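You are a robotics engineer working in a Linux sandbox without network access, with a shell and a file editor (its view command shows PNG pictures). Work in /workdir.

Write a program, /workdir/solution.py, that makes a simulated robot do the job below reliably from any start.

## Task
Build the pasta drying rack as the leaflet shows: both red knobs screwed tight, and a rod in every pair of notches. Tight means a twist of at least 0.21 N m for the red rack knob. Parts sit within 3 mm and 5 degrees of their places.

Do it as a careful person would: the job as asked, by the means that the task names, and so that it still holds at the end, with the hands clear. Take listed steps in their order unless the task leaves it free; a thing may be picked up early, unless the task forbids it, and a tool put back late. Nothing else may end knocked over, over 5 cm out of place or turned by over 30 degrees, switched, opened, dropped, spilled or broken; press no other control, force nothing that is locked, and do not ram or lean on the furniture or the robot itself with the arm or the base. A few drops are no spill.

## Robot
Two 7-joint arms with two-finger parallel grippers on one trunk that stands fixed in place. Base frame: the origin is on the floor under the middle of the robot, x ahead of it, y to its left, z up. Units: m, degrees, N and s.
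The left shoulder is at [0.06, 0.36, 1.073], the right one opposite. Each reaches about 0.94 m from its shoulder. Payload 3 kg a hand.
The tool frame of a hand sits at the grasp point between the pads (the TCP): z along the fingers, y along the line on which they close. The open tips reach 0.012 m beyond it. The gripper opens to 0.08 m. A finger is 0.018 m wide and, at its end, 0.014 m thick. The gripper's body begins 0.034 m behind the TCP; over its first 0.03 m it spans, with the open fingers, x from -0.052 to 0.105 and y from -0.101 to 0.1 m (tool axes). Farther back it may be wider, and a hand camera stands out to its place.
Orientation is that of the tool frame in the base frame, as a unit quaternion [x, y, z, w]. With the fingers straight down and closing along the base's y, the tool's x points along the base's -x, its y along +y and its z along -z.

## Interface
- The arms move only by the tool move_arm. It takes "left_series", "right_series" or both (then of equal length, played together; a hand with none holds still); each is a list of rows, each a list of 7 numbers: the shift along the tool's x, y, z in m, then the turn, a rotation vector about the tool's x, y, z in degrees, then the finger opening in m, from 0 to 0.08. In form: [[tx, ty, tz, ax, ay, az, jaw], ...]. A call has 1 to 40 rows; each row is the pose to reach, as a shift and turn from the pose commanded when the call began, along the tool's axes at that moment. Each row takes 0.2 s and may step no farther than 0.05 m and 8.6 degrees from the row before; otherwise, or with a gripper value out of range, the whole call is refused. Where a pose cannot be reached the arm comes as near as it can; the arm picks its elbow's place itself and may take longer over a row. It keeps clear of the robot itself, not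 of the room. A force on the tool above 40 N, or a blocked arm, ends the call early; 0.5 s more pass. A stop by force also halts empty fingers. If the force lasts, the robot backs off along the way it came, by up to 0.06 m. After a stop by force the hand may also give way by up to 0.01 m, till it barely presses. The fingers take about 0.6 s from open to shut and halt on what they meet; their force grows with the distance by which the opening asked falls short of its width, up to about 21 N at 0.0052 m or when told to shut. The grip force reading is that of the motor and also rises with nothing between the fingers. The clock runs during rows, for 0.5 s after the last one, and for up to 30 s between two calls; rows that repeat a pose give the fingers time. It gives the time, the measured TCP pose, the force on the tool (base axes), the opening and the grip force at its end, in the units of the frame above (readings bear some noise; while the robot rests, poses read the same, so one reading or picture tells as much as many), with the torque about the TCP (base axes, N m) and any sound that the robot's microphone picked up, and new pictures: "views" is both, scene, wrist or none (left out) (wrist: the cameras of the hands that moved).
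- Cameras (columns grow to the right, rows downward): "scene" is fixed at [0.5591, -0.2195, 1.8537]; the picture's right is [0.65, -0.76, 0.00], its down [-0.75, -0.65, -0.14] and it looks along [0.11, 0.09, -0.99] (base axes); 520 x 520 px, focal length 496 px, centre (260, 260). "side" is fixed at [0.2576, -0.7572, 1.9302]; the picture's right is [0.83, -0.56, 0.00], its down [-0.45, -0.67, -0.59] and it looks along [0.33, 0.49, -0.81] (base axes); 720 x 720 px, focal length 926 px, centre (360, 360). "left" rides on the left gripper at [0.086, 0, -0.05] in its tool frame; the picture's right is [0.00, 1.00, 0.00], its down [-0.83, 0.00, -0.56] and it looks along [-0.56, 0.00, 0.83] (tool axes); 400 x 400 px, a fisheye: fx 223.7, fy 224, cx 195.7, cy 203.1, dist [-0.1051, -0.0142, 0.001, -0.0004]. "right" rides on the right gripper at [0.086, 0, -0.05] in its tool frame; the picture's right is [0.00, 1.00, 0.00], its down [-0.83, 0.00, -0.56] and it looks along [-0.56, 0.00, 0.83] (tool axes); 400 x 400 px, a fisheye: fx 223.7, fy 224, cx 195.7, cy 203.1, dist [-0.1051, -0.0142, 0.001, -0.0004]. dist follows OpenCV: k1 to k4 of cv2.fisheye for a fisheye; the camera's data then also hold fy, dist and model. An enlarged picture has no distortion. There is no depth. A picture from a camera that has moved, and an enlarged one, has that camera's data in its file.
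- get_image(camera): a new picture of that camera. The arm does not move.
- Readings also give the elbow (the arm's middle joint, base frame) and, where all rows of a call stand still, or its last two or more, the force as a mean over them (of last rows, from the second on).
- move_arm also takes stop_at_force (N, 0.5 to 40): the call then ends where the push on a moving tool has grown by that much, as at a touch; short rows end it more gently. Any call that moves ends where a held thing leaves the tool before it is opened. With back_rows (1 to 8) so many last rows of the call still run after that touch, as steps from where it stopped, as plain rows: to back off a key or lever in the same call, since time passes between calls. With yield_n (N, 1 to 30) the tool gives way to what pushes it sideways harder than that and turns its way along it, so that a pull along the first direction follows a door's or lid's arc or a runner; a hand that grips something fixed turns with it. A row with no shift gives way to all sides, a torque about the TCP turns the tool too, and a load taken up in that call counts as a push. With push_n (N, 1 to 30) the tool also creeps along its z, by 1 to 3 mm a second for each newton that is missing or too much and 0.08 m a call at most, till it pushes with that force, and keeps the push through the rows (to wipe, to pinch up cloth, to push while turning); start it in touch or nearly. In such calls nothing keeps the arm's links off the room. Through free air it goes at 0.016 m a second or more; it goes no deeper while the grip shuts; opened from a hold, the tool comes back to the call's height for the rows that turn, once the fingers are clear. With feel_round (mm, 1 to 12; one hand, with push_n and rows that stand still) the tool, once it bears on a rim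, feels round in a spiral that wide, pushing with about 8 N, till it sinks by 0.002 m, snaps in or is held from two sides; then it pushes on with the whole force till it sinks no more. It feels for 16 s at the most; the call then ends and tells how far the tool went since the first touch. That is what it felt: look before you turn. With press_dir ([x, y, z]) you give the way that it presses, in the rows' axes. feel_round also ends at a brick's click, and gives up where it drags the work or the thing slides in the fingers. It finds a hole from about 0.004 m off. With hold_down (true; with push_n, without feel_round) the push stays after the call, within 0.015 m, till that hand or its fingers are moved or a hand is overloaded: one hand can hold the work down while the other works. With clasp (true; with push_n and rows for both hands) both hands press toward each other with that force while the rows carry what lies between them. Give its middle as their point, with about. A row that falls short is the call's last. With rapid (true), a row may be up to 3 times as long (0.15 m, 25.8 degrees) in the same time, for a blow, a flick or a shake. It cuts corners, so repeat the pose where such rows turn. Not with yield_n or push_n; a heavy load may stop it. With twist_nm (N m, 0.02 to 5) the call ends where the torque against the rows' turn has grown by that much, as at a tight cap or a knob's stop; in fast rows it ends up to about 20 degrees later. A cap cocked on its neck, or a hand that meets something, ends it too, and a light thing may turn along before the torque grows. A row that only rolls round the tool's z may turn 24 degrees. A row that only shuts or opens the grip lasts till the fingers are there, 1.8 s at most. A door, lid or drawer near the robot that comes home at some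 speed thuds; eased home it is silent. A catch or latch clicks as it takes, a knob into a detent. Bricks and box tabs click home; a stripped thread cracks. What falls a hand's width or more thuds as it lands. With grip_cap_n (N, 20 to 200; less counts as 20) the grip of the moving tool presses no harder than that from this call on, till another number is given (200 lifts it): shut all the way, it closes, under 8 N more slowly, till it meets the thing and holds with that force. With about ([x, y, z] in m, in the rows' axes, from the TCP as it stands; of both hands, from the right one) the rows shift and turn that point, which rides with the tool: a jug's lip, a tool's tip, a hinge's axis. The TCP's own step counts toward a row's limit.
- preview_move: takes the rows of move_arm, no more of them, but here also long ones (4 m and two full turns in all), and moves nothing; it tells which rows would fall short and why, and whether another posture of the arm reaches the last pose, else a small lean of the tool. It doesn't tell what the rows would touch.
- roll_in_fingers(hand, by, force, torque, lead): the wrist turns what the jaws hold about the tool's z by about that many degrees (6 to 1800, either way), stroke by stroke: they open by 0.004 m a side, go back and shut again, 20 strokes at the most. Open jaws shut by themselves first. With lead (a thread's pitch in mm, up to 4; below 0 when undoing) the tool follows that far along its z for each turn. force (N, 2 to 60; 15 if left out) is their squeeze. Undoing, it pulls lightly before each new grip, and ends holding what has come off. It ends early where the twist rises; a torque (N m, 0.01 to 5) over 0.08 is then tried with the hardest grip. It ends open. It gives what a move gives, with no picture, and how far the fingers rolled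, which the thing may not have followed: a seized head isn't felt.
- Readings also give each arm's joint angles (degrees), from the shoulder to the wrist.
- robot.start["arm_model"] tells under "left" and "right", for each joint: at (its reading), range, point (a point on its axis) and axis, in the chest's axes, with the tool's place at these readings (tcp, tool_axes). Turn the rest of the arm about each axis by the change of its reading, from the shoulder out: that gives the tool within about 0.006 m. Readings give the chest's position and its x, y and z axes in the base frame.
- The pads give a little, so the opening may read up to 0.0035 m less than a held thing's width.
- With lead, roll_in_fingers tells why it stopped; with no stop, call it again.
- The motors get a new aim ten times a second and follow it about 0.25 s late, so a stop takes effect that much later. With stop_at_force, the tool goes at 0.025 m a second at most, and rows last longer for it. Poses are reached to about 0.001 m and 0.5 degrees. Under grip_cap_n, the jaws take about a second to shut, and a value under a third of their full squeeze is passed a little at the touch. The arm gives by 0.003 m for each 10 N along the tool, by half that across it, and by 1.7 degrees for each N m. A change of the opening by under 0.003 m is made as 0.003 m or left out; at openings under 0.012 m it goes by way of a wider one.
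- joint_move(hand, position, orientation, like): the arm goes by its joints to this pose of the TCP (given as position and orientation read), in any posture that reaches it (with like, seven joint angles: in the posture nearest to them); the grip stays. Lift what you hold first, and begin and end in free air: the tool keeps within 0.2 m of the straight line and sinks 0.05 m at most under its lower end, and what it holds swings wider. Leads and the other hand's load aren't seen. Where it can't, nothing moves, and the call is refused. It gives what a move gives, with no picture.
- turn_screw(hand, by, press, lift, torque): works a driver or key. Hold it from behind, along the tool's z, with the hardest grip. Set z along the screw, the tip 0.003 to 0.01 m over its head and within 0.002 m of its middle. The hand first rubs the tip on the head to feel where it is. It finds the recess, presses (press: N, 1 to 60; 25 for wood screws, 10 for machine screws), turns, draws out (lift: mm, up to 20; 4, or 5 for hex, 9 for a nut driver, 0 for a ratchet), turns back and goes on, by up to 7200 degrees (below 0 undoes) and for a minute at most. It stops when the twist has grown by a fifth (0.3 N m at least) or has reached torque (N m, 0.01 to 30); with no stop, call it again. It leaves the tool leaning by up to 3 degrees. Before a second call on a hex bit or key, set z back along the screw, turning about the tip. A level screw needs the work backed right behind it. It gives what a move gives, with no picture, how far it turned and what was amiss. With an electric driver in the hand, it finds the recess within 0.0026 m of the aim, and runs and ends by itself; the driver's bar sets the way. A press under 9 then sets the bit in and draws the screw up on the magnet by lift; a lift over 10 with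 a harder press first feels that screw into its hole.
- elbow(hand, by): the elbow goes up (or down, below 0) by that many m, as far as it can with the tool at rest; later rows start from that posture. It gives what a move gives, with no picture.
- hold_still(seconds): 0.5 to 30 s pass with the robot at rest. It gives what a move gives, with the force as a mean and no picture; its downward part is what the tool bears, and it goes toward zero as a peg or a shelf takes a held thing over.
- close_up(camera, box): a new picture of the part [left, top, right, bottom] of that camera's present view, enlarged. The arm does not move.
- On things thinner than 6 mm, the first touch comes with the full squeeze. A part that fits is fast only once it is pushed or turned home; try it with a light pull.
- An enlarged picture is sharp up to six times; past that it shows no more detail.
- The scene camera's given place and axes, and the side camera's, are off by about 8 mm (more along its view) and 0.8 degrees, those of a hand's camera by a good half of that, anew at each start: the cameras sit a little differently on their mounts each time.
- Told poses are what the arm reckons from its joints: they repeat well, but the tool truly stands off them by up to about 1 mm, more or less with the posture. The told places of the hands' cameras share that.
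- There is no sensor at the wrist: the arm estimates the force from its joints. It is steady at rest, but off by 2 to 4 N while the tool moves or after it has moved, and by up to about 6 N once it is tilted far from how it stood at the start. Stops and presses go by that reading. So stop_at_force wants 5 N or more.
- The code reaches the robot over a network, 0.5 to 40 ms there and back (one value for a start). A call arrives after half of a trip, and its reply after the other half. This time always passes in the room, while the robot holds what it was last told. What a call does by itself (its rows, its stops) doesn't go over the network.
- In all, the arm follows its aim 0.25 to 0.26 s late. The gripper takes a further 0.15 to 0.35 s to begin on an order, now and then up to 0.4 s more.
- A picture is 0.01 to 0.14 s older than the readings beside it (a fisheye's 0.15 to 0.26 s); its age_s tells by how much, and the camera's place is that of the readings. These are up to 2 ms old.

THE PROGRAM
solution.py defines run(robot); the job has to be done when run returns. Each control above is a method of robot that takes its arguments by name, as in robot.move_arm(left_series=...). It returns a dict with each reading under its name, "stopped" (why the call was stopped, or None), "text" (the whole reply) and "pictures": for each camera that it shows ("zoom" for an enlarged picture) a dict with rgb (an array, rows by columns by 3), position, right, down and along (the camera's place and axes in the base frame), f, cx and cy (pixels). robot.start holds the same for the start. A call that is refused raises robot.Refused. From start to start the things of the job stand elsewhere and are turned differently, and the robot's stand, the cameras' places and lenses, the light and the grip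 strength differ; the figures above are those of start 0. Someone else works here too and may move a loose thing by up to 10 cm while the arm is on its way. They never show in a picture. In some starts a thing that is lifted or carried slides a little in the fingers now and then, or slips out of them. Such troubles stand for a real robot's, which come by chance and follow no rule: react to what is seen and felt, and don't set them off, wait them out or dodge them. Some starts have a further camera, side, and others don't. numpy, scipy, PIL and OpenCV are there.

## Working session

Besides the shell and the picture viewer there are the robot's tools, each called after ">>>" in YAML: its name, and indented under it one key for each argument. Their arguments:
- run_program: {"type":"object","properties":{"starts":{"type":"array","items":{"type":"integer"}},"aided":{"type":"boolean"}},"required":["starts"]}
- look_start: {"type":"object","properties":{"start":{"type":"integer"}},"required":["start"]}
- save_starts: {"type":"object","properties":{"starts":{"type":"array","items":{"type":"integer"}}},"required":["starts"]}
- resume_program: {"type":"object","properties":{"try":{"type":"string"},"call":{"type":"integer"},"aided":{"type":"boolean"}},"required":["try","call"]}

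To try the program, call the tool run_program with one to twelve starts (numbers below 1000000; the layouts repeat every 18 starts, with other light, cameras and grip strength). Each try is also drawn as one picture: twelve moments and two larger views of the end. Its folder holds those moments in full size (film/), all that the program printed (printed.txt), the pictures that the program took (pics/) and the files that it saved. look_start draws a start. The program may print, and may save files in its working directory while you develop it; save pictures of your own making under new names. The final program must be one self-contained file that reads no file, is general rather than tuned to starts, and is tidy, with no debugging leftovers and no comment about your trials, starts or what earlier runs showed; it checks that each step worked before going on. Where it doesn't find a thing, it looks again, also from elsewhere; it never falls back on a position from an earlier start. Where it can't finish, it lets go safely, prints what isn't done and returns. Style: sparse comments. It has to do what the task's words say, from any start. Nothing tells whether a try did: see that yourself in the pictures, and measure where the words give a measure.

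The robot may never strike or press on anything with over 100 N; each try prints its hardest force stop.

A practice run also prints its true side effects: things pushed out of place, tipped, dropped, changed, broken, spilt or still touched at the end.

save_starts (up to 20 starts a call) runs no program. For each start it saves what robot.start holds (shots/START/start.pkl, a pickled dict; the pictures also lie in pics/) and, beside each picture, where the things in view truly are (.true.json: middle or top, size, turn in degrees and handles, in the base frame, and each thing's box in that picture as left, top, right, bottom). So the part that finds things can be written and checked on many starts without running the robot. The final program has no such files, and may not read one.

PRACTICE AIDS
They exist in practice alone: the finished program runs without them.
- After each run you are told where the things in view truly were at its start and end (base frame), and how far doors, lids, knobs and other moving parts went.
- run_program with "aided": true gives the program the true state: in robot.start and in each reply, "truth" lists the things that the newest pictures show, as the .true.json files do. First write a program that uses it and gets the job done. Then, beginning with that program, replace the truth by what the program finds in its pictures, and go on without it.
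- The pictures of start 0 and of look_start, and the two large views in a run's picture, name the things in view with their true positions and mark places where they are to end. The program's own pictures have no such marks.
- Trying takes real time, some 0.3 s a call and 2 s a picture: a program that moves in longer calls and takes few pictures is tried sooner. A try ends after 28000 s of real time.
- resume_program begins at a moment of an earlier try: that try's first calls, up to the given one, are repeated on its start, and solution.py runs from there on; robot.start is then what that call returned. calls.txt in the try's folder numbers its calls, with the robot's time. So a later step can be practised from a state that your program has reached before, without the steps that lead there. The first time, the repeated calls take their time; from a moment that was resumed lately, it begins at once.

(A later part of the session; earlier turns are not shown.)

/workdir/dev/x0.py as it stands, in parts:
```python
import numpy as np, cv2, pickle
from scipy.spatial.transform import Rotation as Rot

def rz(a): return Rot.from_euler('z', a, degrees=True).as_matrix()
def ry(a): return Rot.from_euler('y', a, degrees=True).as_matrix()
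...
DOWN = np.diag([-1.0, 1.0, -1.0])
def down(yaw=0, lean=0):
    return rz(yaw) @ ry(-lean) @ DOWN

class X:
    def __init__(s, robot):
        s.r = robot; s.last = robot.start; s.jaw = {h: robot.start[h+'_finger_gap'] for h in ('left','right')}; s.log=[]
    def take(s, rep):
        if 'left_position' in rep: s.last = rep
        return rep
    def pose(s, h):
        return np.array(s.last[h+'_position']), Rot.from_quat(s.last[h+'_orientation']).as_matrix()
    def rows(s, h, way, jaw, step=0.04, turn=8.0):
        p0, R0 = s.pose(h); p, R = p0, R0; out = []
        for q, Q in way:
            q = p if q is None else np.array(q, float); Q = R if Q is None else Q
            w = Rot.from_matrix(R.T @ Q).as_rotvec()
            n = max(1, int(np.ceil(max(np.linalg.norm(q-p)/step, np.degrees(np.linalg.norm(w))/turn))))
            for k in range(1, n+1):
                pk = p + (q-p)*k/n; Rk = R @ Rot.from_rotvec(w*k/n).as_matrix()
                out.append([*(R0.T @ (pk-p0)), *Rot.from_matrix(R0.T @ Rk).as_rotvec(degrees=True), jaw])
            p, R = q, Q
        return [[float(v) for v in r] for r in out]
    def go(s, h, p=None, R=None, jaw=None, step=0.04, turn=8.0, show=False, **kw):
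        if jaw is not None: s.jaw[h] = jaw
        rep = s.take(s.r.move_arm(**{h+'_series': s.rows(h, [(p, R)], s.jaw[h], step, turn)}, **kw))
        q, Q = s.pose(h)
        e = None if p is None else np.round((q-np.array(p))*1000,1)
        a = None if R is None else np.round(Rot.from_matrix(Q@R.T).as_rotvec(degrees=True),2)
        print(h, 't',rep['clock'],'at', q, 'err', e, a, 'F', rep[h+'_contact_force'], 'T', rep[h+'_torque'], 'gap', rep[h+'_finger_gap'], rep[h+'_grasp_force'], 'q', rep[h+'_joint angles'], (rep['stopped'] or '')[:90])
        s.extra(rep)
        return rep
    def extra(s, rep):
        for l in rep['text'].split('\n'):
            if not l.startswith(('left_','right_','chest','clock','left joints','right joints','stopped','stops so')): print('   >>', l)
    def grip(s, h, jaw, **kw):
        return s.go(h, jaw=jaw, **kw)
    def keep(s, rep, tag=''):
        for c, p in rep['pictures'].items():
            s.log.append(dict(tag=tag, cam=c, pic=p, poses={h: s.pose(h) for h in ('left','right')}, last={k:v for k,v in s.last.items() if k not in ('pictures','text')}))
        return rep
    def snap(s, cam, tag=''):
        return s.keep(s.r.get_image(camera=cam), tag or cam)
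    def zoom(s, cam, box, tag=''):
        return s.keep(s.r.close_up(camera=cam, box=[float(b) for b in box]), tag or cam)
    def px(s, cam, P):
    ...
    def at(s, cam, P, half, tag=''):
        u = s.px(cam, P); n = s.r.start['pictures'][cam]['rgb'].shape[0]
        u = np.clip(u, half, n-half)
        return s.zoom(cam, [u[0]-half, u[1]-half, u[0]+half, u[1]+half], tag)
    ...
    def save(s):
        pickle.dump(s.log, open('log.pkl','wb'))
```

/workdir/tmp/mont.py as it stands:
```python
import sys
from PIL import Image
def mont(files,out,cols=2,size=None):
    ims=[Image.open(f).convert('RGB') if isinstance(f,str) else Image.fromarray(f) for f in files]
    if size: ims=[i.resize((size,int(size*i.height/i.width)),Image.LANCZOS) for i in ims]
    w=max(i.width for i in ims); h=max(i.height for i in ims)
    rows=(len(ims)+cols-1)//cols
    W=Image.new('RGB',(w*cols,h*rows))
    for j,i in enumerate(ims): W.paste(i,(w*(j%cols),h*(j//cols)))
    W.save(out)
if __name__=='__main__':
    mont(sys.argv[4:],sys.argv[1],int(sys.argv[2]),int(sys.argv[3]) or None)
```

```bash
cd /workdir; python3 - <<'EOF'
import re
s=open('dev/x0.py').read()
old=s[s.index("    def rows("):s.index("    def go(")]
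new='''    def split(s, h, p, R):
        z = R[:,2]; ax = np.cross([0,0,-1.], z); n = np.linalg.norm(ax)
        sw = ax/n*np.arctan2(n, -z[2]) if n > 1e-9 else np.zeros(3)
        Y = Rot.from_rotvec(-sw).as_matrix() @ R @ DOWN.T
        sg = 1 if h=='left' else -1
        mid = np.degrees(np.arctan2(p[1]-.36*sg, p[0]-.06)) - 45*sg
        return np.r_[p, sw, mid + (np.degrees(np.arctan2(Y[1,0], Y[0,0]))-mid+180) % 360 - 180]
    def rows(s, h, way, jaw, step=0.04, turn=8.0):
        p0, R0 = s.pose(h); p, R = p0, R0; out = []
        for q, Q in way:
            q = p if q is None else np.array(q, float); Q = R if Q is None else Q
            a, b = s.split(h, p, R), s.split(h, q, Q); d = b-a
            n = max(1, int(np.ceil(max(np.linalg.norm(q-p)/step, (np.degrees(np.linalg.norm(d[3:6]))+abs(d[6]))/turn))))
            for k in range(1, n+1):
                c = a+d*k/n; Rk = Rot.from_rotvec(c[3:6]).as_matrix() @ rz(c[6]) @ DOWN
                out.append([*(R0.T @ (c[:3]-p0)), *Rot.from_matrix(R0.T @ Rk).as_rotvec(degrees=True), jaw])
            p, R = q, Q
        return [[float(v) for v in r] for r in out]
'''
s=s.replace(old,new)
s=s.replace("        s.extra(rep)\n        return rep\n    def extra","        s.extra(rep)\n        if 'out of reach' in rep['text']: s.save(); raise SystemExit('short')\n        return rep\n    def rest(s, h='left', t=0.5):\n        rep=s.take(s.r.hold_still(seconds=t)); print('   rest', rep[h+'_position'], rep[h+'_orientation'], rep[h+'_contact_force'], rep[h+'_finger_gap']); return rep\n    def extra")
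s=s.replace("import numpy as np, cv2, pickle","import numpy as np, cv2, pickle\nnp.set_printoptions(suppress=True, linewidth=200)")
s=s.replace("def down(yaw=0, lean=0):\n    return rz(yaw) @ ry(-lean) @ DOWN","def down(yaw=0, lean=0):\n    return rz(yaw) @ ry(-lean) @ DOWN\nCAM=np.array([0.086,0,-0.0507])\ndef aim(P, d, yaw, lean):\n    R=down(yaw,lean); return np.array(P)-R@(CAM+d*np.array([-0.562,0,0.827])), R")
open('dev/x0.py','w').write(s)
EOF
cat > dev/e4.py <<'EOF'
def run(robot):
    x = X(robot)
    B = np.array([0.736,-0.028,0.77])
    x.go('right',[0.45,-0.45,1.06])
    x.go('left',[0.66,0.0,1.06])
    for yaw,lean,d in [(0,0,.28),(0,-20,.27),(-60,-10,.3),(-120,-20,.3),(-180,-34,.27),(-180,-15,.27)]:
        p,R=aim(B,d,yaw,lean)
        x.go('left',p,R); x.rest()
        x.zoom('left',[80,90,310,320],'base')
        for s in(-1,1): x.at('left',B+s*0.09*np.array([0.139,0.99,0]),33,'hole')
    x.go('left',[0.66,0.1,1.05],down(-90))
    for yaw,lean,d in [(-180,-34,.2),(-150,-15,.3),(20,0,0.17),(0,20,.2)][2:]:
        p,R=aim([0.70,0.143,0.75],d,yaw-20,lean-20 if lean==0 else 10)
        x.go('left',[0.62,0.1,1.0],R)
        x.go('left',p,R); x.rest()
        x.at('left',[0.683,0.143,0.751],33,'knob');x.at('left',[0.752,0.152,0.753],33,'knob')
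    x.go('left',[0.66,0.2,1.03],down(0))
    for yaw,lean,d in [(0,0,.35),(-90,0,.35),(-180,-34,.3)]:
        p,R=aim([0.745,0.33,0.77],d,yaw,lean)
        x.go('left',p,R); x.rest()
        x.zoom('left',[80,90,310,320],'parts')
        for k in(-.085,0,.085): x.at('left',[0.732+k,0.366+k*0.07,0.77],33,'rail')
        x.at('left',[0.768,0.219,0.92],40,'top')
    U=np.array([0.768,0.219,0.943])
    x.go('left',U+[-0.02,0,0.06],down(-4,15),jaw=0.05); x.rest()
    x.zoom('left',[80,90,310,320],'up'); x.at('left',U-[0,0,.02],45,'top')
    x.go('left',U+[0,0,-0.03]); x.rest()
    x.at('side',U-[0,0,.02],60,'side')
    x.grip('left',0.0); x.rest()
    x.zoom('left',[80,90,310,320],'up'); x.at('left',U-[0,0,.03],50,'top')
    x.go('left',U+[0,0,0.02],step=0.01); x.rest()
    x.zoom('left',[80,90,310,320],'up'); x.at('left',U-[0,0,.13],33,'foot')
    x.go('left',[0.70,0.0,1.0],down(-4,15)); x.rest()
    x.at('side',[0.70,0.0,0.86],60,'side');x.at('side',[0.70,0.0,0.98],60,'side')
    x.go('right',[0.62,-0.17,0.87],down(80,45)); x.rest('right')
    x.snap('right'); x.at('right',[0.70,0.0,0.85],45,'r'); x.at('right',[0.70,0.0,1.0],55,'r')
    x.save()
EOF
cat dev/x0.py dev/e4.py > solution.py
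```

```text
(no output)
```

>>> run_program:
  starts: [0]

```text
start 0: the program crashed; ended at 7 s after 8 calls; force stops 0; side effects: none; picture: runs/006_start0/film.png
truly, at the start (base frame, m): pasta rack base middle [0.736, -0.028, 0.755], turned 82.0 degrees; pasta rack upright middle [0.837, 0.214, 0.843], turned -94.0 degrees; notched rail middle [0.732, 0.366, 0.765], turned 94.0 degrees; pasta rack upright middle [0.768, 0.219, 0.843], turned -94.0 degrees; notched rail middle [0.757, 0.292, 0.765], turned -94.0 degrees; drying rod middle [0.669, -0.424, 0.76], turned -165.0 degrees; drying rod middle [0.697, -0.416, 0.76], turned 15.0 degrees; drying rod middle [0.727, -0.409, 0.76], turned -165.0 degrees; drying rod middle [0.756, -0.401, 0.76], turned -165.0 degrees; drying rod middle [0.785, -0.393, 0.76], turned -165.0 degrees; drying rod middle [0.814, -0.386, 0.76], turned -165.0 degrees; drying rod middle [0.842, -0.378, 0.76], turned 15.0 degrees; drying rod middle [0.872, -0.37, 0.76], turned -165.0 degrees; red rack knob middle [0.683, 0.143, 0.751], turned 153.0 degrees; red rack knob middle [0.752, 0.152, 0.753], turned -162.0 degrees; pasta rack parts board middle [0.757, 0.28, 0.752], turned -94.0 degrees
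truly, at the end (base frame, m): pasta rack base middle [0.736, -0.028, 0.755], turned 82.0 degrees; pasta rack upright middle [0.837, 0.214, 0.843], turned -94.0 degrees; notched rail middle [0.732, 0.366, 0.765], turned 94.0 degrees; pasta rack upright middle [0.768, 0.219, 0.843], turned -94.0 degrees; notched rail middle [0.757, 0.292, 0.765], turned -94.0 degrees; drying rod middle [0.669, -0.424, 0.76], turned -165.0 degrees; drying rod middle [0.697, -0.416, 0.76], turned 15.0 degrees; drying rod middle [0.727, -0.409, 0.76], turned -165.0 degrees; drying rod middle [0.756, -0.401, 0.76], turned -165.0 degrees; drying rod middle [0.785, -0.393, 0.76], turned -165.0 degrees; drying rod middle [0.814, -0.386, 0.76], turned -165.0 degrees; drying rod middle [0.842, -0.378, 0.76], turned 15.0 degrees; drying rod middle [0.872, -0.37, 0.76], turned -165.0 degrees; red rack knob middle [0.683, 0.143, 0.751], turned 153.0 degrees; red rack knob middle [0.752, 0.152, 0.753], turned -162.0 degrees; pasta rack parts board middle [0.757, 0.28, 0.752], turned -94.0 degrees
right t 1.6 at [ 0.4503 -0.4501  1.06  ] err [ 0.3 -0.1  0. ] None F [0.8, 0.7, -0.5] T [-0.05, 0.06, 0.08] gap 0.08 0.0 q [-3.5, -25.3, -9.1, 146.0, -4.3, 59.1, -9.6] 
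left t 3.4 at [ 0.6594 -0.0002  1.0599] err [-0.6 -0.2 -0.1] None F [-0.4, -0.6, 0.2] T [-0.04, 0.06, 0.12] gap 0.08 0.1 q [22.8, 28.4, 10.7, 80.9, -5.4, 71.2, 33.9] 
left t 4.5 at [ 0.6655 -0.028   0.9508] err [ 0.9  0.  -0.1] [0. 0. 0.] F [0.9, -0.6, -0.1] T [-0.06, -0.03, 0.07] gap 0.08 0.1 q [24.9, 37.5, 10.0, 82.4, -7.0, 60.7, 36.4] 
   rest [0.6653, -0.0279, 0.951] [0.0, 1.0, 0.0, 0.0] [0.6, -0.2, -0.6] 0.08
left t 7.1 at [ 0.7099 -0.0279  0.9536] err [-23.4   0.1  -1.1] [ 0.07 -6.9  -0.25] F [0.5, -0.8, 0.1] T [0.0, 0.07, 0.13] gap 0.08 0.1 q [25.6, 65.1, 10.7, 31.5, -3.1, 95.2, 31.0] 
   >> left hand out of reach, approached as far as the arm can: row 3 (row 3: the arm is stretched; short by 0.023 m and 7.0 degrees)
short
```

```bash
cd /workdir; python3 - <<'EOF'
s=open('dev/x0.py').read()
s=s.replace("class X:","""def spare(h,p,R):
    d=np.array([.06,.36 if h=='left' else -.36,1.073])-(np.array(p)-.207*R[:,2]); a=d@R[:,2]
    return .719-np.hypot(a,np.linalg.norm(d-a*R[:,2])-.088)
class X:""")
s=s.replace("        if jaw is not None: s.jaw[h] = jaw\n","        if jaw is not None: s.jaw[h] = jaw\n        if p is not None and R is not None and spare(h,p,R)<0.003: print('SKIP',p,spare(h,p,R)); return\n")
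s=s.replace("raise SystemExit('short')","raise Short()").replace("def rz(a)","class Short(Exception): pass\ndef rz(a)")
s+='''
def run(robot):
    x = X(robot)
    try: main(x, robot)
    except Short: print('SHORT')
    x.save()
'''
open('dev/x0.py','w').write(s)
s=open('dev/e4.py').read()
s=s.replace("def run(robot):\n    x = X(robot)\n","def main(x,robot):\n")
s=s.replace("[(0,0,.28),(0,-20,.27),(-60,-10,.3),(-120,-20,.3),(-180,-34,.27),(-180,-15,.27)]","[(0,0,.28),(0,15,.27),(-60,0,.3),(-120,-10,.3),(-180,-34,.27),(-190,-10,.27),(-180,-50,.3)]")
s=s.replace("for yaw,lean,d in [(-180,-34,.2),(-150,-15,.3),(20,0,0.17),(0,20,.2)][2:]:\n        p,R=aim([0.70,0.143,0.75],d,yaw-20,lean-20 if lean==0 else 10)","for yaw,lean,d in [(0,-10,0.17),(-20,15,.2)]:\n        p,R=aim([0.70,0.143,0.75],d,yaw,lean)")
open('dev/e4.py','w').write(s)
EOF
cat dev/x0.py dev/e4.py > solution.py
```

```text
(no output)
```

>>> run_program:
  starts: [0]
  aided: true

```text
start 0: the program ran to its end; ended at 75 s after 94 calls; force stops 0; side effects: dryer post is still touched; picture: runs/007_start0/film.png
truly, at the start (base frame, m): pasta rack base middle [0.736, -0.028, 0.755], turned 82.0 degrees; pasta rack upright middle [0.837, 0.214, 0.843], turned -94.0 degrees; notched rail middle [0.732, 0.366, 0.765], turned 94.0 degrees; pasta rack upright middle [0.768, 0.219, 0.843], turned -94.0 degrees; notched rail middle [0.757, 0.292, 0.765], turned -94.0 degrees; drying rod middle [0.669, -0.424, 0.76], turned -165.0 degrees; drying rod middle [0.697, -0.416, 0.76], turned 15.0 degrees; drying rod middle [0.727, -0.409, 0.76], turned -165.0 degrees; drying rod middle [0.756, -0.401, 0.76], turned -165.0 degrees; drying rod middle [0.785, -0.393, 0.76], turned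 -165.0 degrees; drying rod middle [0.814, -0.386, 0.76], turned -165.0 degrees; drying rod middle [0.842, -0.378, 0.76], turned 15.0 degrees; drying rod middle [0.872, -0.37, 0.76], turned -165.0 degrees; red rack knob middle [0.683, 0.143, 0.751], turned 153.0 degrees; red rack knob middle [0.752, 0.152, 0.753], turned -162.0 degrees; pasta rack parts board middle [0.757, 0.28, 0.752], turned -94.0 degrees
truly, at the end (base frame, m): pasta rack base middle [0.736, -0.028, 0.755], turned 82.0 degrees; pasta rack upright middle [0.837, 0.214, 0.843], turned -94.0 degrees; notched rail middle [0.732, 0.366, 0.765], turned 94.0 degrees; pasta rack upright middle [0.699, 0.0, 0.931], turned -94.0 degrees; notched rail middle [0.757, 0.292, 0.765], turned -94.0 degrees; drying rod middle [0.669, -0.424, 0.76], turned -165.0 degrees; drying rod middle [0.697, -0.416, 0.76], turned 15.0 degrees; drying rod middle [0.727, -0.409, 0.76], turned -165.0 degrees; drying rod middle [0.756, -0.401, 0.76], turned -165.0 degrees; drying rod middle [0.785, -0.393, 0.76], turned -165.0 degrees; drying rod middle [0.814, -0.386, 0.76], turned -165.0 degrees; drying rod middle [0.842, -0.378, 0.76], turned 15.0 degrees; drying rod middle [0.872, -0.37, 0.76], turned -165.0 degrees; red rack knob middle [0.683, 0.143, 0.751], turned 153.0 degrees; red rack knob middle [0.752, 0.152, 0.753], turned -162.0 degrees; rod board middle [0.77, -0.397, 0.752], turned -75.0 degrees
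t [0.6598 0.2003 1.0299] err [-0.2  0.3 -0.1] [ 0.    0.34 -0.23] F [0.4, 1.4, 0.3] T [-0.31, 0.0, 0.19] gap 0.08 0.1 q [6.8, 14.8, 8.9, 105.4, -2.6, 60.3, 16.4] 
left t 42.4 at [0.6342 0.3302 1.0089] err [-0.1  0.2  0.1] [-0.34 -0.11  0.11] F [0.1, 0.5, 0.7] T [-0.12, -0.12, 0.11] gap 0.08 0.0 q [-1.0, 8.3, 4.1, 117.6, -0.4, 54.0, 3.3] 
   rest [0.6341, 0.33, 1.0091] [0.0, 1.0, 0.0, 0.004] [1.1, 0.8, 0.1] 0.08
left t 46.5 at [0.7446 0.4411 1.008 ] err [-0.4  0.4 -0.8] [-0.    0.32 -0.16] F [-0.1, -0.3, -0.1] T [-0.05, -0.15, 0.16] gap 0.08 0.1 q [-14.9, 28.5, 10.0, 88.3, -5.4, 64.0, -93.9] 
   rest [0.7446, 0.4408, 1.0083] [0.706, 0.708, -0.001, -0.002] [0.0, 0.5, -0.1] 0.08
left t 51.9 at [0.7029 0.3294 0.9806] err [-0.2 -0.6  0.8] [-0.14 -0.08  0.08] F [1.7, -0.4, -2.0] T [-0.26, -0.15, 0.24] gap 0.08 0.1 q [-16.3, 15.2, 15.7, 126.9, -31.9, 5.1, -151.4] 
   rest [0.7032, 0.3294, 0.9803] [0.956, 0.001, 0.293, 0.001] [0.8, -0.5, -1.8] 0.08
left t 58.7 at [0.7482 0.2189 1.0029] err [ 0.2 -0.1 -0.1] [ 0.17 -0.07  0.09] F [-0.1, 0.8, 0.3] T [-0.3, 0.02, 0.11] gap 0.0499 0.0 q [17.1, 23.6, -5.8, 101.1, 0.0, 40.7, 8.1] 
   rest [0.7481, 0.2189, 1.0029] [0.036, 0.991, -0.003, 0.13] [-0.1, 0.8, -0.4] 0.0499
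left t 61.0 at [0.7683 0.2184 0.9131] err [ 0.3 -0.6  0.1] None F [0.8, 0.6, -0.4] T [-0.16, 0.07, 0.14] gap 0.0499 0.0 q [15.9, 34.2, -4.9, 98.4, 0.9, 32.7, 7.4] 
   rest [0.7681, 0.2184, 0.9127] [0.036, 0.991, -0.003, 0.13] [1.0, 0.8, -0.5] 0.0499
left t 63.2 at [0.7681 0.2184 0.9127] err None None F [1.1, 0.8, -0.4] T [-0.22, 0.05, 0.15] gap 0.0216 21.7 q [16.0, 34.1, -4.9, 98.5, 0.9, 32.7, 7.4] 
   rest [0.7681, 0.2184, 0.9127] [0.036, 0.991, -0.003, 0.13] [1.1, 0.7, -0.4] 0.0216
left t 66.1 at [0.7683 0.2199 0.9632] err [0.3 0.9 0.2] None F [0.8, 0.6, -0.5] T [-0.23, -0.01, 0.12] gap 0.0216 20.6 q [16.0, 29.7, -5.1, 97.5, 0.5, 38.0, 7.3] 
   rest [0.7683, 0.2199, 0.9632] [0.036, 0.991, -0.003, 0.13] [0.8, 0.5, -0.5] 0.0216
left t 68.9 at [0.6997 0.0005 0.9999] err [-0.3  0.5 -0.1] [0.17 0.05 0.09] F [0.2, -0.3, -1.8] T [-0.07, -0.13, 0.14] gap 0.0216 21.2 q [33.7, 29.8, -3.9, 91.1, -6.6, 45.9, 30.6] 
   rest [0.6996, 0.0002, 1.0003] [0.035, 0.991, -0.004, 0.13] [-0.2, -0.7, -1.9] 0.0216
right t 73.8 at [ 0.6203 -0.1696  0.8694] err [ 0.3  0.4 -0.6] [-0.11 -0.11  0.11] F [1.8, -0.6, 1.2] T [-0.04, 0.12, 0.22] gap 0.08 0.1 q [15.0, 23.9, -3.7, 122.1, 75.8, 44.2, -130.8] 
   rest [0.6199, -0.1699, 0.8699] [-0.594, 0.707, 0.246, 0.293] [1.8, -0.3, 1.1] 0.08
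```

```bash
cd /workdir; grep SKIP runs/007_start0/printed.txt; python3 -c "
import pickle,sys
import numpy as np
from scipy.spatial.transform import Rotation as Rot
np.set_printoptions(precision=3,suppress=True)
sys.path.insert(0,'tmp')
from mont import mont
L=pickle.load(open('runs/007_start0/log.pkl','rb'))
g=lambda *t:[l['pic']['rgb'] for l in L if l['tag'] in t]
mont(g('knob')+g('rail')[3:]+g('hole')[:2],'tmp/a.png',4)
mont(g('top')+g('up')[1:]+g('foot')+g('r')+g('side')[:2],'tmp/b.png',4,400)
for l in L:
  if l['tag']=='base':
    p,R=l['poses']['left']; c=l['pic']
    M=np.array([c['right'],c['down'],c['along']]).T
    print(1000*R.T@(c['position']-p), Rot.from_matrix(R.T@M).as_euler('zyx',degrees=True))
"
```

```text
[ 86.    1.5 -50.6] [ 90.04  -34.183   0.069]
[ 85.876   1.089 -51.07 ] [ 90.07  -34.104   0.114]
[ 87.22    1.006 -50.661] [ 90.061 -34.274   0.149]
[ 87.445  -0.559 -50.533] [ 90.    -34.281   0.01 ]
[ 86.625  -1.247 -50.408] [ 89.998 -34.336  -0.084]
[ 86.195  -1.366 -50.334] [ 89.913 -34.311  -0.063]
[ 86.662  -0.942 -50.482] [ 89.946 -34.298   0.045]
```

View /workdir/tmp/a.png

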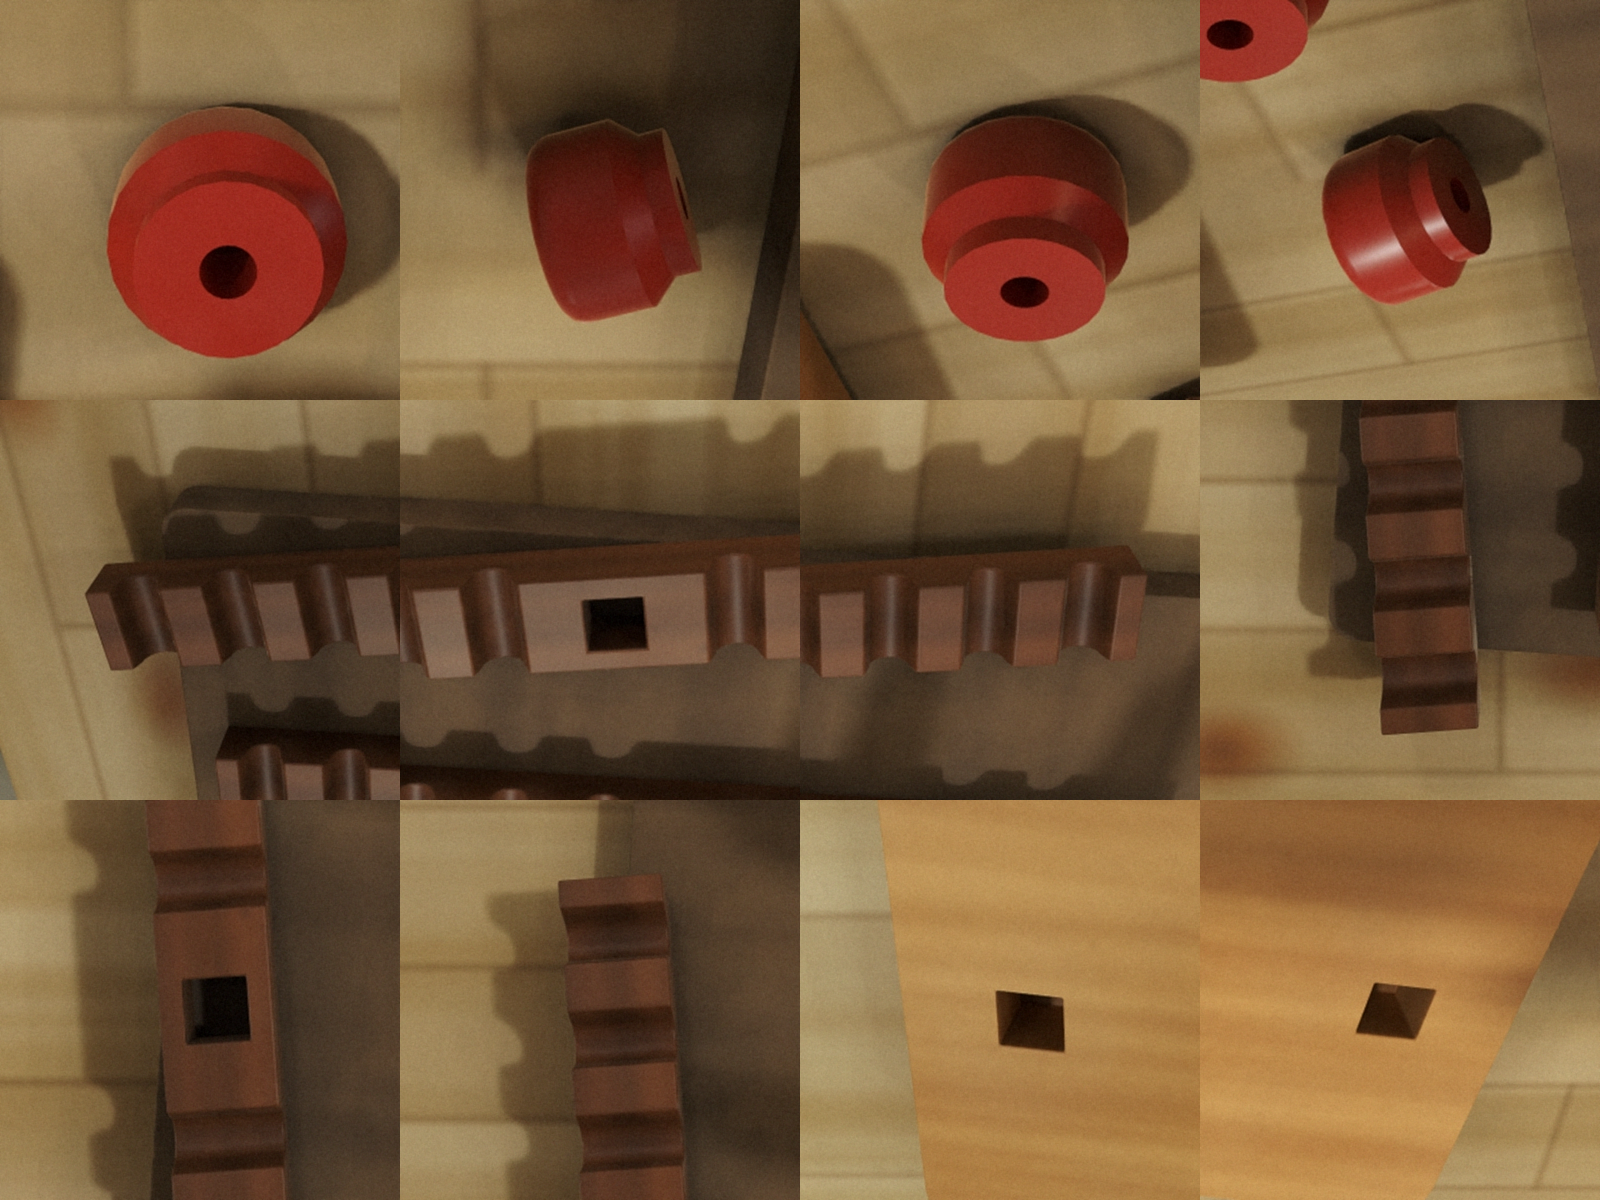

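View /workdir/tmp/b.png

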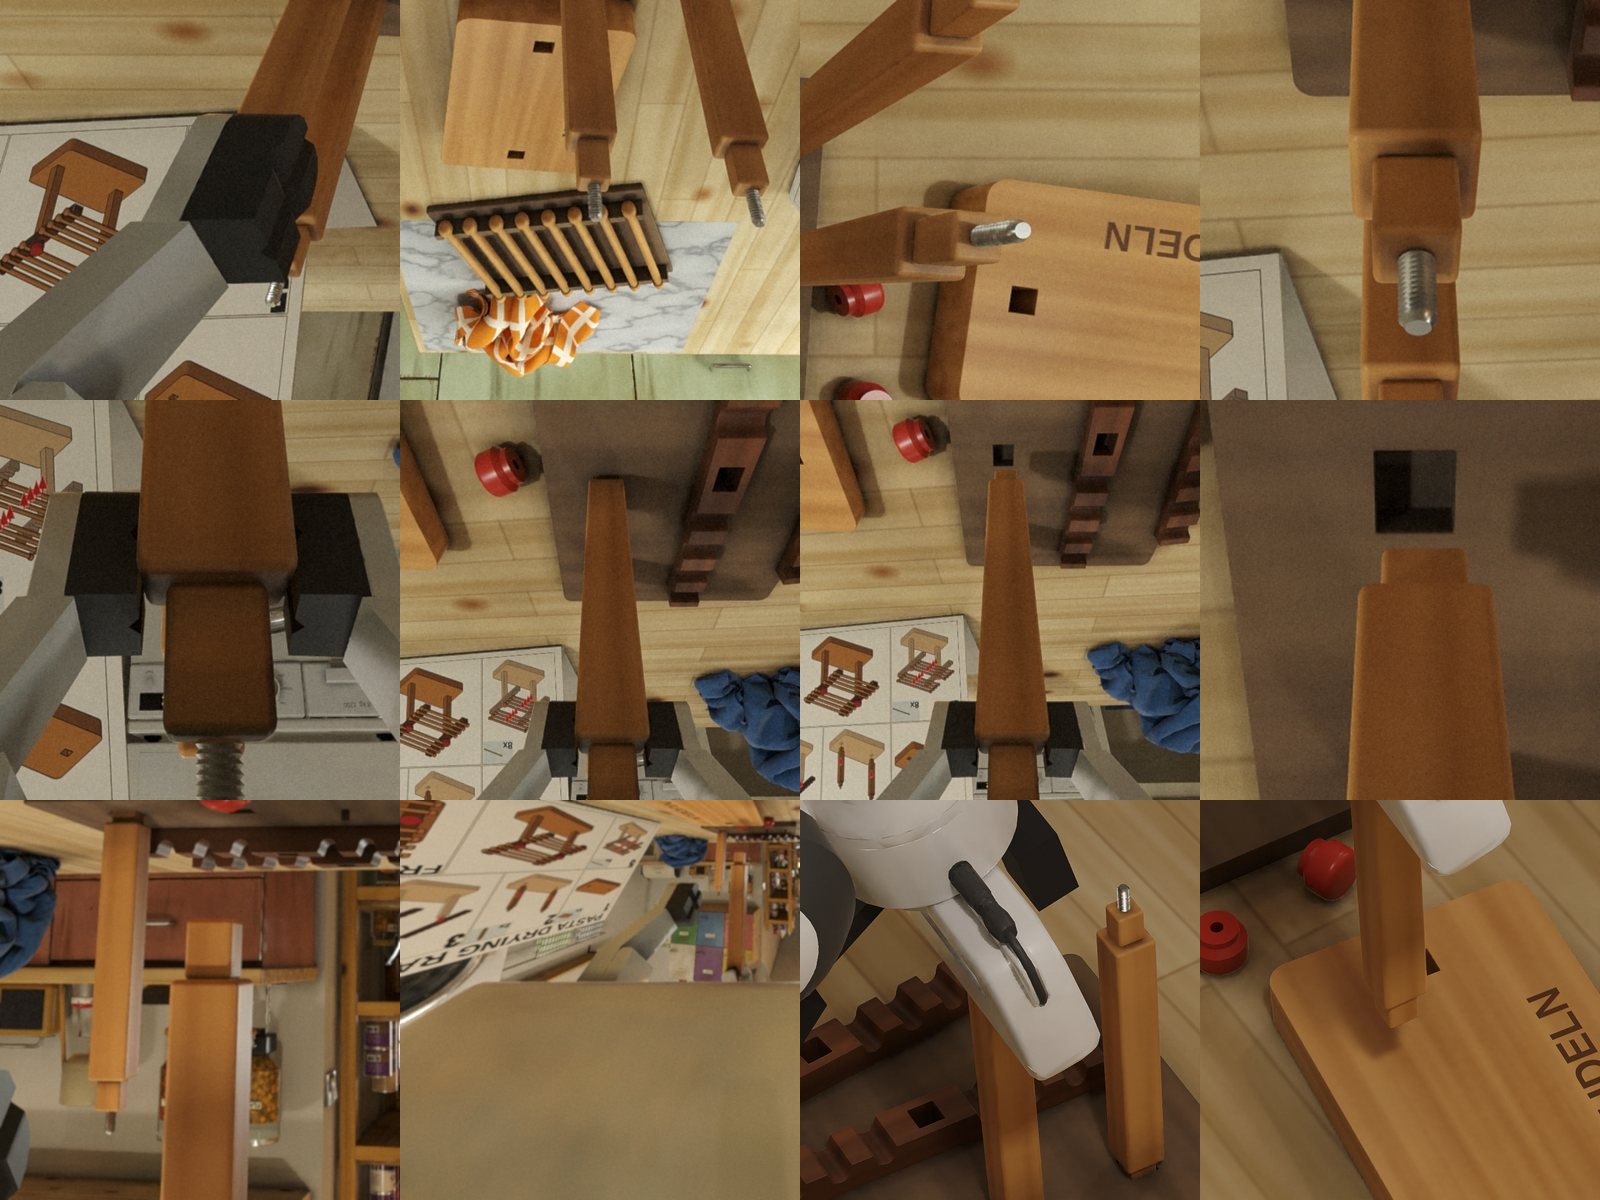

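```bash
cd /workdir; mkdir -p src; cat > src/a_geo.py <<'EOF'
"""Builds the pasta drying rack: base, two uprights, two rails, two knobs, eight rods.

Poses are 4x4 matrices in the base frame; lengths are in metres, angles in degrees.
"""
import itertools

import cv2
import numpy as np
from scipy.optimize import least_squares
from scipy.spatial import ConvexHull
from scipy.spatial.transform import Rotation

RANDOM = np.random.default_rng(1)


class Setback(Exception):
    """A step did not work out; it may be tried again."""


# ---------------------------------------------------------------- geometry

def shift(x=0.0, y=0.0, z=0.0):
    pose = np.eye(4)
    pose[:3, 3] = x, y, z
    return pose


def turn(x=0.0, y=0.0, z=0.0):
    pose = np.eye(4)
    pose[:3, :3] = Rotation.from_rotvec([x, y, z], degrees=True).as_matrix()
    return pose


def twist(six):
    return shift(*six[:3]) @ turn(*six[3:])


def untwist(pose):
    return np.r_[pose[:3, 3], Rotation.from_matrix(pose[:3, :3]).as_rotvec(degrees=True)]


def inverse(pose):
    return np.linalg.inv(pose)


def apply(pose, points):
    return np.asarray(points) @ pose[:3, :3].T + pose[:3, 3]


def unit(vectors):
    return vectors / (np.linalg.norm(vectors, axis=-1, keepdims=True) + 1e-12)


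def heading(vector):
    return np.degrees(np.arctan2(vector[1], vector[0]))


def flat(x, y, z, yaw=0.0):
    return shift(x, y, z) @ turn(z=yaw)


def apart(one, other):
    return np.linalg.norm(one[:3, 3] - other[:3, 3])


def block(low, high, radius=0.0):
    """Corner points of a box whose edges are rounded by radius."""
    low, high = np.array(low) + radius, np.array(high) - radius
    corners = np.array(list(itertools.product(*zip(low, high))))
    if not radius:
        return corners
    ways = unit(np.array([w for w in itertools.product((0, 1, 2), repeat=3) if max(w) == 2], float))
    outward = np.sign(corners - (low + high) / 2)
    return (corners[:, None] + radius * outward[:, None] * ways).reshape(-1, 3)


def ring(radius, z, count=24):
    angles = np.linspace(0, 2 * np.pi, count, endpoint=False)
    return np.c_[radius * np.cos(angles), radius * np.sin(angles), np.full(count, z)]


def lathe(*profile):
    return np.vstack([ring(radius, z) for radius, z in profile])


def rectangle(x0, x1, y0, y1, z):
    return np.array([[x0, y0, z], [x1, y0, z], [x1, y1, z], [x0, y1, z]])


def strokes(points, closed=True):
    points = np.asarray(points, float)
    pairs = np.stack([points, np.roll(points, -1, axis=0)], axis=1)
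    return pairs if closed else pairs[:-1]


class Solid:
    """A convex piece, given by points on its surface."""

    def __init__(self, points):
        self.points = np.asarray(points, float)
        self.planes = np.unique(ConvexHull(self.points).equations.round(6), axis=0)

    def hides(self, eye, points, skin=0.00015):
        normals, offsets = self.planes[:, :3], self.planes[:, 3] + skin
        start, rate = normals @ eye + offsets, (points - eye) @ normals.T
        rate[np.abs(rate) < 1e-12] = 1e-12
        cut = -start / rate
        enter = np.where(rate < 0, cut, 0).max(axis=1)
        return enter < np.where(rate > 0, cut, 1).min(axis=1).clip(max=1)

    def outline(self, eye):
        along = unit(self.points.mean(axis=0) - eye)
        rays = self.points - eye
        plane = (rays / (rays @ along)[:, None]) @ np.linalg.svd(along[None])[2][1:].T
        return strokes(self.points[cv2.convexHull(np.float32(plane * 1e3), returnPoints=False)[:, 0]])


class Shape:
    """Rounded pieces show their outline; sharp pieces only hide things, and lines are their edges."""

    def __init__(self, rounded=(), sharp=(), lines=(), marks=()):
        self.rounded = [Solid(p) for p in rounded]
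        self.solids = self.rounded + [Solid(p) for p in sharp]
        self.lines = np.vstack([np.zeros((0, 2, 3)), *lines])
        self.marks = np.vstack([np.zeros((0, 2, 3)), *marks])
        points = np.vstack([s.points for s in self.solids])
        self.low, self.high = points.min(axis=0), points.max(axis=0)
        self.middle = (self.low + self.high) / 2

    def hides(self, eye, points, skin=0.00015):
        return np.any([s.hides(eye, points, skin) for s in self.solids], axis=0)

    def edges(self, eye, gap):
        """Points on the edges seen from eye, their directions, and which are clear marks."""
        pairs = np.vstack([self.marks, self.lines] + [s.outline(eye) for s in self.rounded])
        runs = pairs[:, 1] - pairs[:, 0]
        is_mark = np.arange(len(pairs)) < len(self.marks)
        seen = np.linalg.norm(np.cross(runs, unit(pairs[:, 0] - eye)), axis=1)
        ends = np.cumsum(seen * np.where(is_mark, 2.5, 1))
        steps = np.arange(gap / 2, ends[-1], gap)
        index = np.searchsorted(ends, steps)
        share = (ends[index] - steps) / np.diff(ends, prepend=0)[index]
        points = pairs[index, 1] - (0.08 + 0.84 * share[:, None]) * runs[index]
        shown = ~self.hides(eye, points)
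        return points[shown], unit(runs[index][shown]), is_mark[index][shown]
EOF
cat > tmp/t3.py <<'EOF'
import pickle,sys,time
exec(open('src/a_geo.py').read())
np.set_printoptions(precision=3,suppress=True,linewidth=150)
sys.path.insert(0,'tmp')
from mont import mont
L=pickle.load(open('runs/007_start0/log.pkl','rb'))
NOM=shift(.086,0,-.0506)@turn(y=-34.2)@turn(z=90)
def campose(l,mode):
    c=l['pic'];T=np.eye(4)
    if mode==0 or l['cam'] in('side','scene'):
        T[:3,:3]=np.array([c['right'],c['down'],c['along']]).T;T[:3,3]=c['position'];return T
    p,R=l['poses'][l['cam']];T[:3,:3]=R;T[:3,3]=p
    return T@NOM
def proj(c,C,P):
    v=apply(inverse(C),P); return v[:,:2]/v[:,2:]*c['f']+[c['cx']-.5,c['cy']-.5]
def measure(l,C,shape,T,mm,gap=.002):
    c=l['pic'];eye=apply(inverse(T),C[:3,3]);P,D,m=shape.edges(eye,gap)
    W=apply(T,P);u=proj(c,C,W);ok=(u>4).all(1)&(u<395).all(1);P,D,W,u=P[ok],D[ok],W[ok],u[ok]
    if len(P)==0: return None
    t=unit(proj(c,C,apply(T,P+1e-4*D))-u);n=t[:,::-1]*[1,-1]
    k=np.linalg.norm(W-C[:3,3],axis=1)/c['f']*1000
    rng=max(2,mm/np.median(k));s=np.arange(-rng-1,rng+1.01,.25)
    im=cv2.GaussianBlur(np.sqrt(c['rgb'].astype('f4')/255),(0,0),.7);pr=0
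    for j in(-2,-1,0,1,2):
        q=(u[:,None]+s[None,:,None]*n[:,None]+j*t[:,None]).astype('f4')
        pr=pr+cv2.remap(im,q[...,0],q[...,1],cv2.INTER_CUBIC,borderMode=cv2.BORDER_REPLICATE)/5
    g=np.linalg.norm(pr[:,8:]-pr[:,:-8],axis=2);ss=s[4:-4]
    i=g.argmax(1);ok=(g.max(1)>.025)&(i>0)&(i<len(ss)-1)
    w=np.clip(g-.7*g.max(1)[:,None],0,None)*(abs(ss[None]-ss[i][:,None])<1.6)+1e-12
    off=(w*ss).sum(1)/w.sum(1)
    return P[ok],(u+off[:,None]*n)[ok],n[ok],k[ok]
def draw(l,C,shape,T,scale=1):
    c=l['pic'];im=cv2.resize(c['rgb'],None,fx=scale,fy=scale,interpolation=cv2.INTER_CUBIC);P,D,m=shape.edges(apply(inverse(T),C[:3,3]),.0012)
    for u in (proj(c,C,apply(T,P))+.5)*scale-.5:
        if abs(u).max()<5000: cv2.circle(im,tuple(np.int32(u*16)),8,(0,255,255),-1,cv2.LINE_AA,4)
    return im
def base(a,h):
    return Shape(sharp=[block((-.12,-.07,-.03),(.12,.07,0))],marks=[strokes(rectangle(s*a-h,s*a+h,-h,h,0)) for s in(-1,1)],
       lines=[[[[-.1,k*.0697,0],[.1,k*.0697,0]],[[k*.1197,-.05,0],[k*.1197,.05,0]]] for k in(-1,1)])
if __name__=='__main__':
  W=[l for l in L if l['tag'] in('base','hole')]
  for mode in(0,1):
    x=np.r_[-.0035,-.0057,.0008,-.23,0,0,.736,-.028,.77,82,0,0]
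    for it,mm in enumerate([3,2,1,1]):
        sh=base(.09+x[10],.0075+x[11]);obs=[(l,measure(l,campose(l,mode)@twist(x[:6]),sh,flat(*x[6:10]),mm)) for l in W];x0=x.copy()
        def res(x,per=False):
            r=[]
            for l,(P,q,n,k) in obs:
                P=P.copy();hole=(abs(P[:,1])<.01)&(abs(P[:,0])<.11);cx=np.sign(P[hole,0])*(.09+x0[10])
                P[hole,1]*=(.0075+x[11])/(.0075+x0[11]);P[hole,0]=(P[hole,0]-cx)*(.0075+x[11])/(.0075+x0[11])+np.sign(cx)*(.09+x[10])
                r.append(((proj(l['pic'],campose(l,mode)@twist(x[:6]),apply(flat(*x[6:10]),P))-q)*n).sum(1)*k)
            return r if per else np.concatenate(r)
        x=least_squares(res,x,loss='cauchy',f_scale=.4,x_scale=[1e-3]*3+[.1]*3+[1e-3]*3+[.1,1e-3,1e-3]).x
    print(mode,x[:3]*1000,x[3:6],x[6:9]*1000,x[9],x[10:]*1000)
    print(np.array([np.median(abs(r)) for r in res(x,True)]).reshape(-1,3).T)
EOF
python3 tmp/t3.py
```

```text
0 [-3.093 -4.713  1.74 ] [-0.154  0.02   0.185] [736.476 -26.604 770.055] 81.92700238991713 [-0.17   0.188]
[[0.132 0.137 0.259 0.133 0.123 0.135 0.089]
 [0.1   0.146 0.066 0.096 0.12  0.186 0.151]
 [0.134 0.232 0.183 0.179 0.14  0.088 0.055]]Traceback (most recent call last):
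  File "/workdir/tmp/t3.py", line 45, in <module>
    sh=base(.09+x[10],.0075+x[11]);obs=[(l,measure(l,campose(l,mode)@twist(x[:6]),sh,flat(*x[6:10]),mm)) for l in W];x0=x.copy()
                                                     ~~~~~~~^^^^^^^^
  File "/workdir/tmp/t3.py", line 12, in campose
    p,R=l['poses'][l['cam']];T[:3,:3]=R;T[:3,3]=p
        ~~~~~~~~~~^^^^^^^^^^
KeyError: 'zoom'
```

```bash
cd /workdir; sed -i "s/^NOM=/for l in L: l['cam']={'side':'side','r':'right'}.get(l['tag'],'left')\nNOM=/" tmp/t3.py; python3 tmp/t3.py; sed -i "s/def keep(s, rep, tag=''):/def keep(s, rep, tag='', cam=None):/; s/dict(tag=tag, cam=c,/dict(tag=tag, cam=cam or c,/; s/box=\[float(b) for b in box\]), tag or cam)/box=[float(b) for b in box]), tag or cam, cam)/" dev/x0.py
```

```text
0 [-3.093 -4.713  1.74 ] [-0.154  0.02   0.185] [736.476 -26.604 770.055] 81.92700238991713 [-0.17   0.188]
[[0.132 0.137 0.259 0.133 0.123 0.135 0.089]
 [0.1   0.146 0.066 0.096 0.12  0.186 0.151]
 [0.134 0.232 0.183 0.179 0.14  0.088 0.055]]
1 [-2.78  -5.146  1.749] [-0.225 -0.047  0.045] [736.557 -27.614 769.88 ] 82.05459362624322 [-0.194  0.183]
[[0.14  0.176 0.233 0.097 0.195 0.163 0.117]
 [0.24  0.082 0.15  0.185 0.344 0.197 0.136]
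 [0.202 0.152 0.11  0.09  0.337 0.054 0.109]]
```

```bash
cd /workdir; cat > tmp/t4.py <<'EOF'
__name__='x'
exec(open('tmp/t3.py').read())
from scipy.spatial import cKDTree
FIX=twist([-.00278,-.00515,.00175,-.225,-.047,.045])
def gfit(make,x,sig,groups,mms=(2,1.2,.8,.6),gap=.0015):
    x=np.array(x,float);x00=x.copy();sig=np.array(sig,float)
    for mm in mms:
        sh,Ts=make(x);obs=[]
        for l,j in groups:
            C=campose(l,1)@FIX;o=measure(l,C,sh,Ts[j],mm,gap)
            if o is not None and len(o[0])>3: obs.append((l,j,C,o))
        def res(y):
            sh,Ts=make(x+y*sig);r=[]
            for l,j,C,(P,q,n,k) in obs:
                T=Ts[j];E,D,m=sh.edges(apply(inverse(T),C[:3,3]),.001)
                i=cKDTree(np.c_[E]).query(P)[1];u=proj(l['pic'],C,apply(T,E[i]));t=unit(proj(l['pic'],C,apply(T,E[i]+1e-4*D[i]))-u);nn=t[:,::-1]*[1,-1]
                nn*=np.sign((nn*n).sum(1))[:,None]
                r.append(np.clip(((u-q)*nn).sum(1)*k,-3,3)*(abs((nn*n).sum(1))>.9))
            return np.concatenate(r+[.3*(y+(x-x00)/sig)])
        y=np.zeros(len(x))
        for _ in range(2):
            r=res(y);J=np.stack([(res(y+.1*e)-res(y-.1*e))/.2 for e in np.eye(len(x))],1)
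            bad=(abs(J)>6).any(1);w=1/(1+(r/.25)**2)*~bad;w[-len(x):]=1
            y-=np.linalg.solve(J.T@(J*w[:,None]),J.T@(w*r))
        x=x+y*sig;print(np.median(abs(r)).round(3),x*np.where(sig<.02,1000,1))
    return x
ims=[]
def knob(x):
    R,h,c,r,b,ro=x[:6]
    head=[(r,c),(R,h)]+[(R-ro+ro*np.cos(a),.022-ro+ro*np.sin(a)) for a in np.radians([0,30,60,90])]
    sh=Shape(rounded=[lathe(*head),lathe((r,0),(r,c))],lines=[strokes(ring(r,0)),strokes(ring(R,h))],marks=[strokes(ring(b,0,12))])
    return sh,[flat(x[6],x[7],x[8])@turn(x=180),flat(x[9],x[10],x[11],x[12])@turn(y=90)]
K=[l for l in L if l['tag']=='knob']
g=[(K[0],0),(K[2],0),(K[1],1),(K[3],1)]
x=gfit(knob,[.0145,.008,.0045,.0105,.003,.002,.6835,.143,.762,.7525+.0035,.152+.0105,.7545,-108],[.001]*12+[2],g,(3,2,1,.6))
sh,Ts=knob(x);ims+=[draw(l,campose(l,1)@FIX,sh,Ts[j]) for l,j in g]
def rail(x):
    a,p,w,h,W,Ln=x[:6]
    cs=[s*(a+i*p) for s in(-1,1) for i in range(4)];e=[-Ln]+sorted([c+k*w for c in cs for k in(-1,1)])+[Ln]
    sh=Shape(sharp=[block((-Ln,-W,-.018),(Ln,W,-.008))]+[block((e[i],-W,-.009),(e[i+1],W,0)) for i in range(0,18,2)],
      lines=[strokes(rectangle(e[i],e[i+1],-W,W,0)) for i in range(0,18,2)]+[strokes(rectangle(-Ln,Ln,-W,W,-.018))],marks=[strokes(rectangle(-h,h,-h,h,0))])
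    return sh,[flat(*x[6:10])]
g=[(l,0) for l in L if l['tag']=='rail']
x=gfit(rail,[.029,.027,.0068,.0075,.013,.122,.7325,.366,.774,4],[.001,.0005,.001,.001,.001,.001,.001,.001,.001,.5],g,(2.5,1.5,1,.7))
sh,Ts=rail(x);ims+=[draw(l,campose(l,1)@FIX,sh,Ts[j]) for l,j in g[3:7]]
def post(x):
    W,ft,fl,sh_,tw,tl,sr,top,ro=x[:9]
    sh=Shape(rounded=[block((-W,-W,0),(W,W,sh_),ro),block((-ft,-ft,-fl),(ft,ft,.003),.0005),block((-tw,-tw,sh_-.003),(tw,tw,tl),ro),lathe((sr,tl-.002),(sr,top-.001),(sr-.001,top))])
    T=flat(*x[9:13]);G=lambda l:campose(l,1)@inverse(NOM)
    return sh,[T,G(UP[2])@inverse(G(UP[1]))@twist(np.r_[x[13:16],0,0,0])@T@turn(*x[16:19])]
UP=[l for l in L if l['tag']=='up'];TP=[l for l in L if l['tag']=='top'];FT=[l for l in L if l['tag']=='foot']
g=[(TP[1],0),(TP[2],0),(TP[3],0),(UP[0],0),(FT[0],1),(UP[2],1),(UP[1],0),(TP[4],0)]
x=gfit(post,[.011,.007,.016,.152,.007,.170,.003,.183,.001,.768,.219,.760,-4,0,0,0,0,0,0],[.0005,.0005,.002,.002,.0005,.002,.0003,.002,.0003,.001,.001,.0005,1,.0005,.0005,.0003,.2,.2,.2],g,(2.5,1.5,1,.7),.002)
sh,Ts=post(x);ims+=[draw(l,campose(l,1)@FIX,sh,Ts[j]) for l,j in [g[1],g[2],g[4],g[7]]]
mont(ims,'tmp/a.png',4)
EOF
time python3 tmp/t4.py
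```

```text
0.322 [  14.432    8.048    4.05    10.848    3.262    2.592  683.099  143.392  762.349  756.019  162.295  754.533 -108.57 ]
0.101 [  14.447    8.025    3.851   10.987    3.353    3.396  682.99   143.452  762.371  755.915  162.308  754.495 -108.284]
0.068 [  14.441    8.023    3.868   11.007    3.364    3.668  682.959  143.455  762.395  755.708  162.362  754.613 -108.147]
0.053 [  14.452    8.028    3.913   11.006    3.356    3.779  682.944  143.455  762.404  755.536  162.407  754.653 -107.933]
0.336 [ 29.727  26.234   7.007   7.428  12.811 121.851 732.479 366.27  773.49    4.059]
0.236 [ 29.823  26.115   7.06    7.385  12.749 121.79  732.494 366.323 773.369   4.083]
0.22 [ 29.849  26.08    7.084   7.385  12.713 121.749 732.485 366.331 773.335   4.113]
0.202 [ 29.86   26.066   7.1     7.387  12.7   121.717 732.476 366.308 773.318   4.143]
0.284 [ 10.893   7.039  16.617 151.988   6.925 169.728   2.909 182.726   1.042 767.51  218.831 760.205  -3.896   0.6    -0.114   0.016  -0.011   0.148
  -0.018]
0.175 [ 10.861   7.108  16.728 152.029   6.897 169.587   2.933 182.74    1.067 767.438 218.792 760.198  -3.781   0.6    -0.104   0.129  -0.018   0.17
  -0.022]
0.154 [ 10.857   7.143  16.38  152.166   6.892 169.566   2.937 182.832   1.057 767.418 218.786 760.07   -3.683   0.559  -0.1     0.156  -0.026   0.18
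  -0.024]
0.144 [ 10.849   7.129  16.393 152.15    6.89  169.508   2.94  182.78    0.983 767.408 218.782 760.058  -3.585   0.559  -0.082   0.15   -0.025   0.178
  -0.028]
real	0m11.482s
user	0m11.519s
sys	0m0.124s
```

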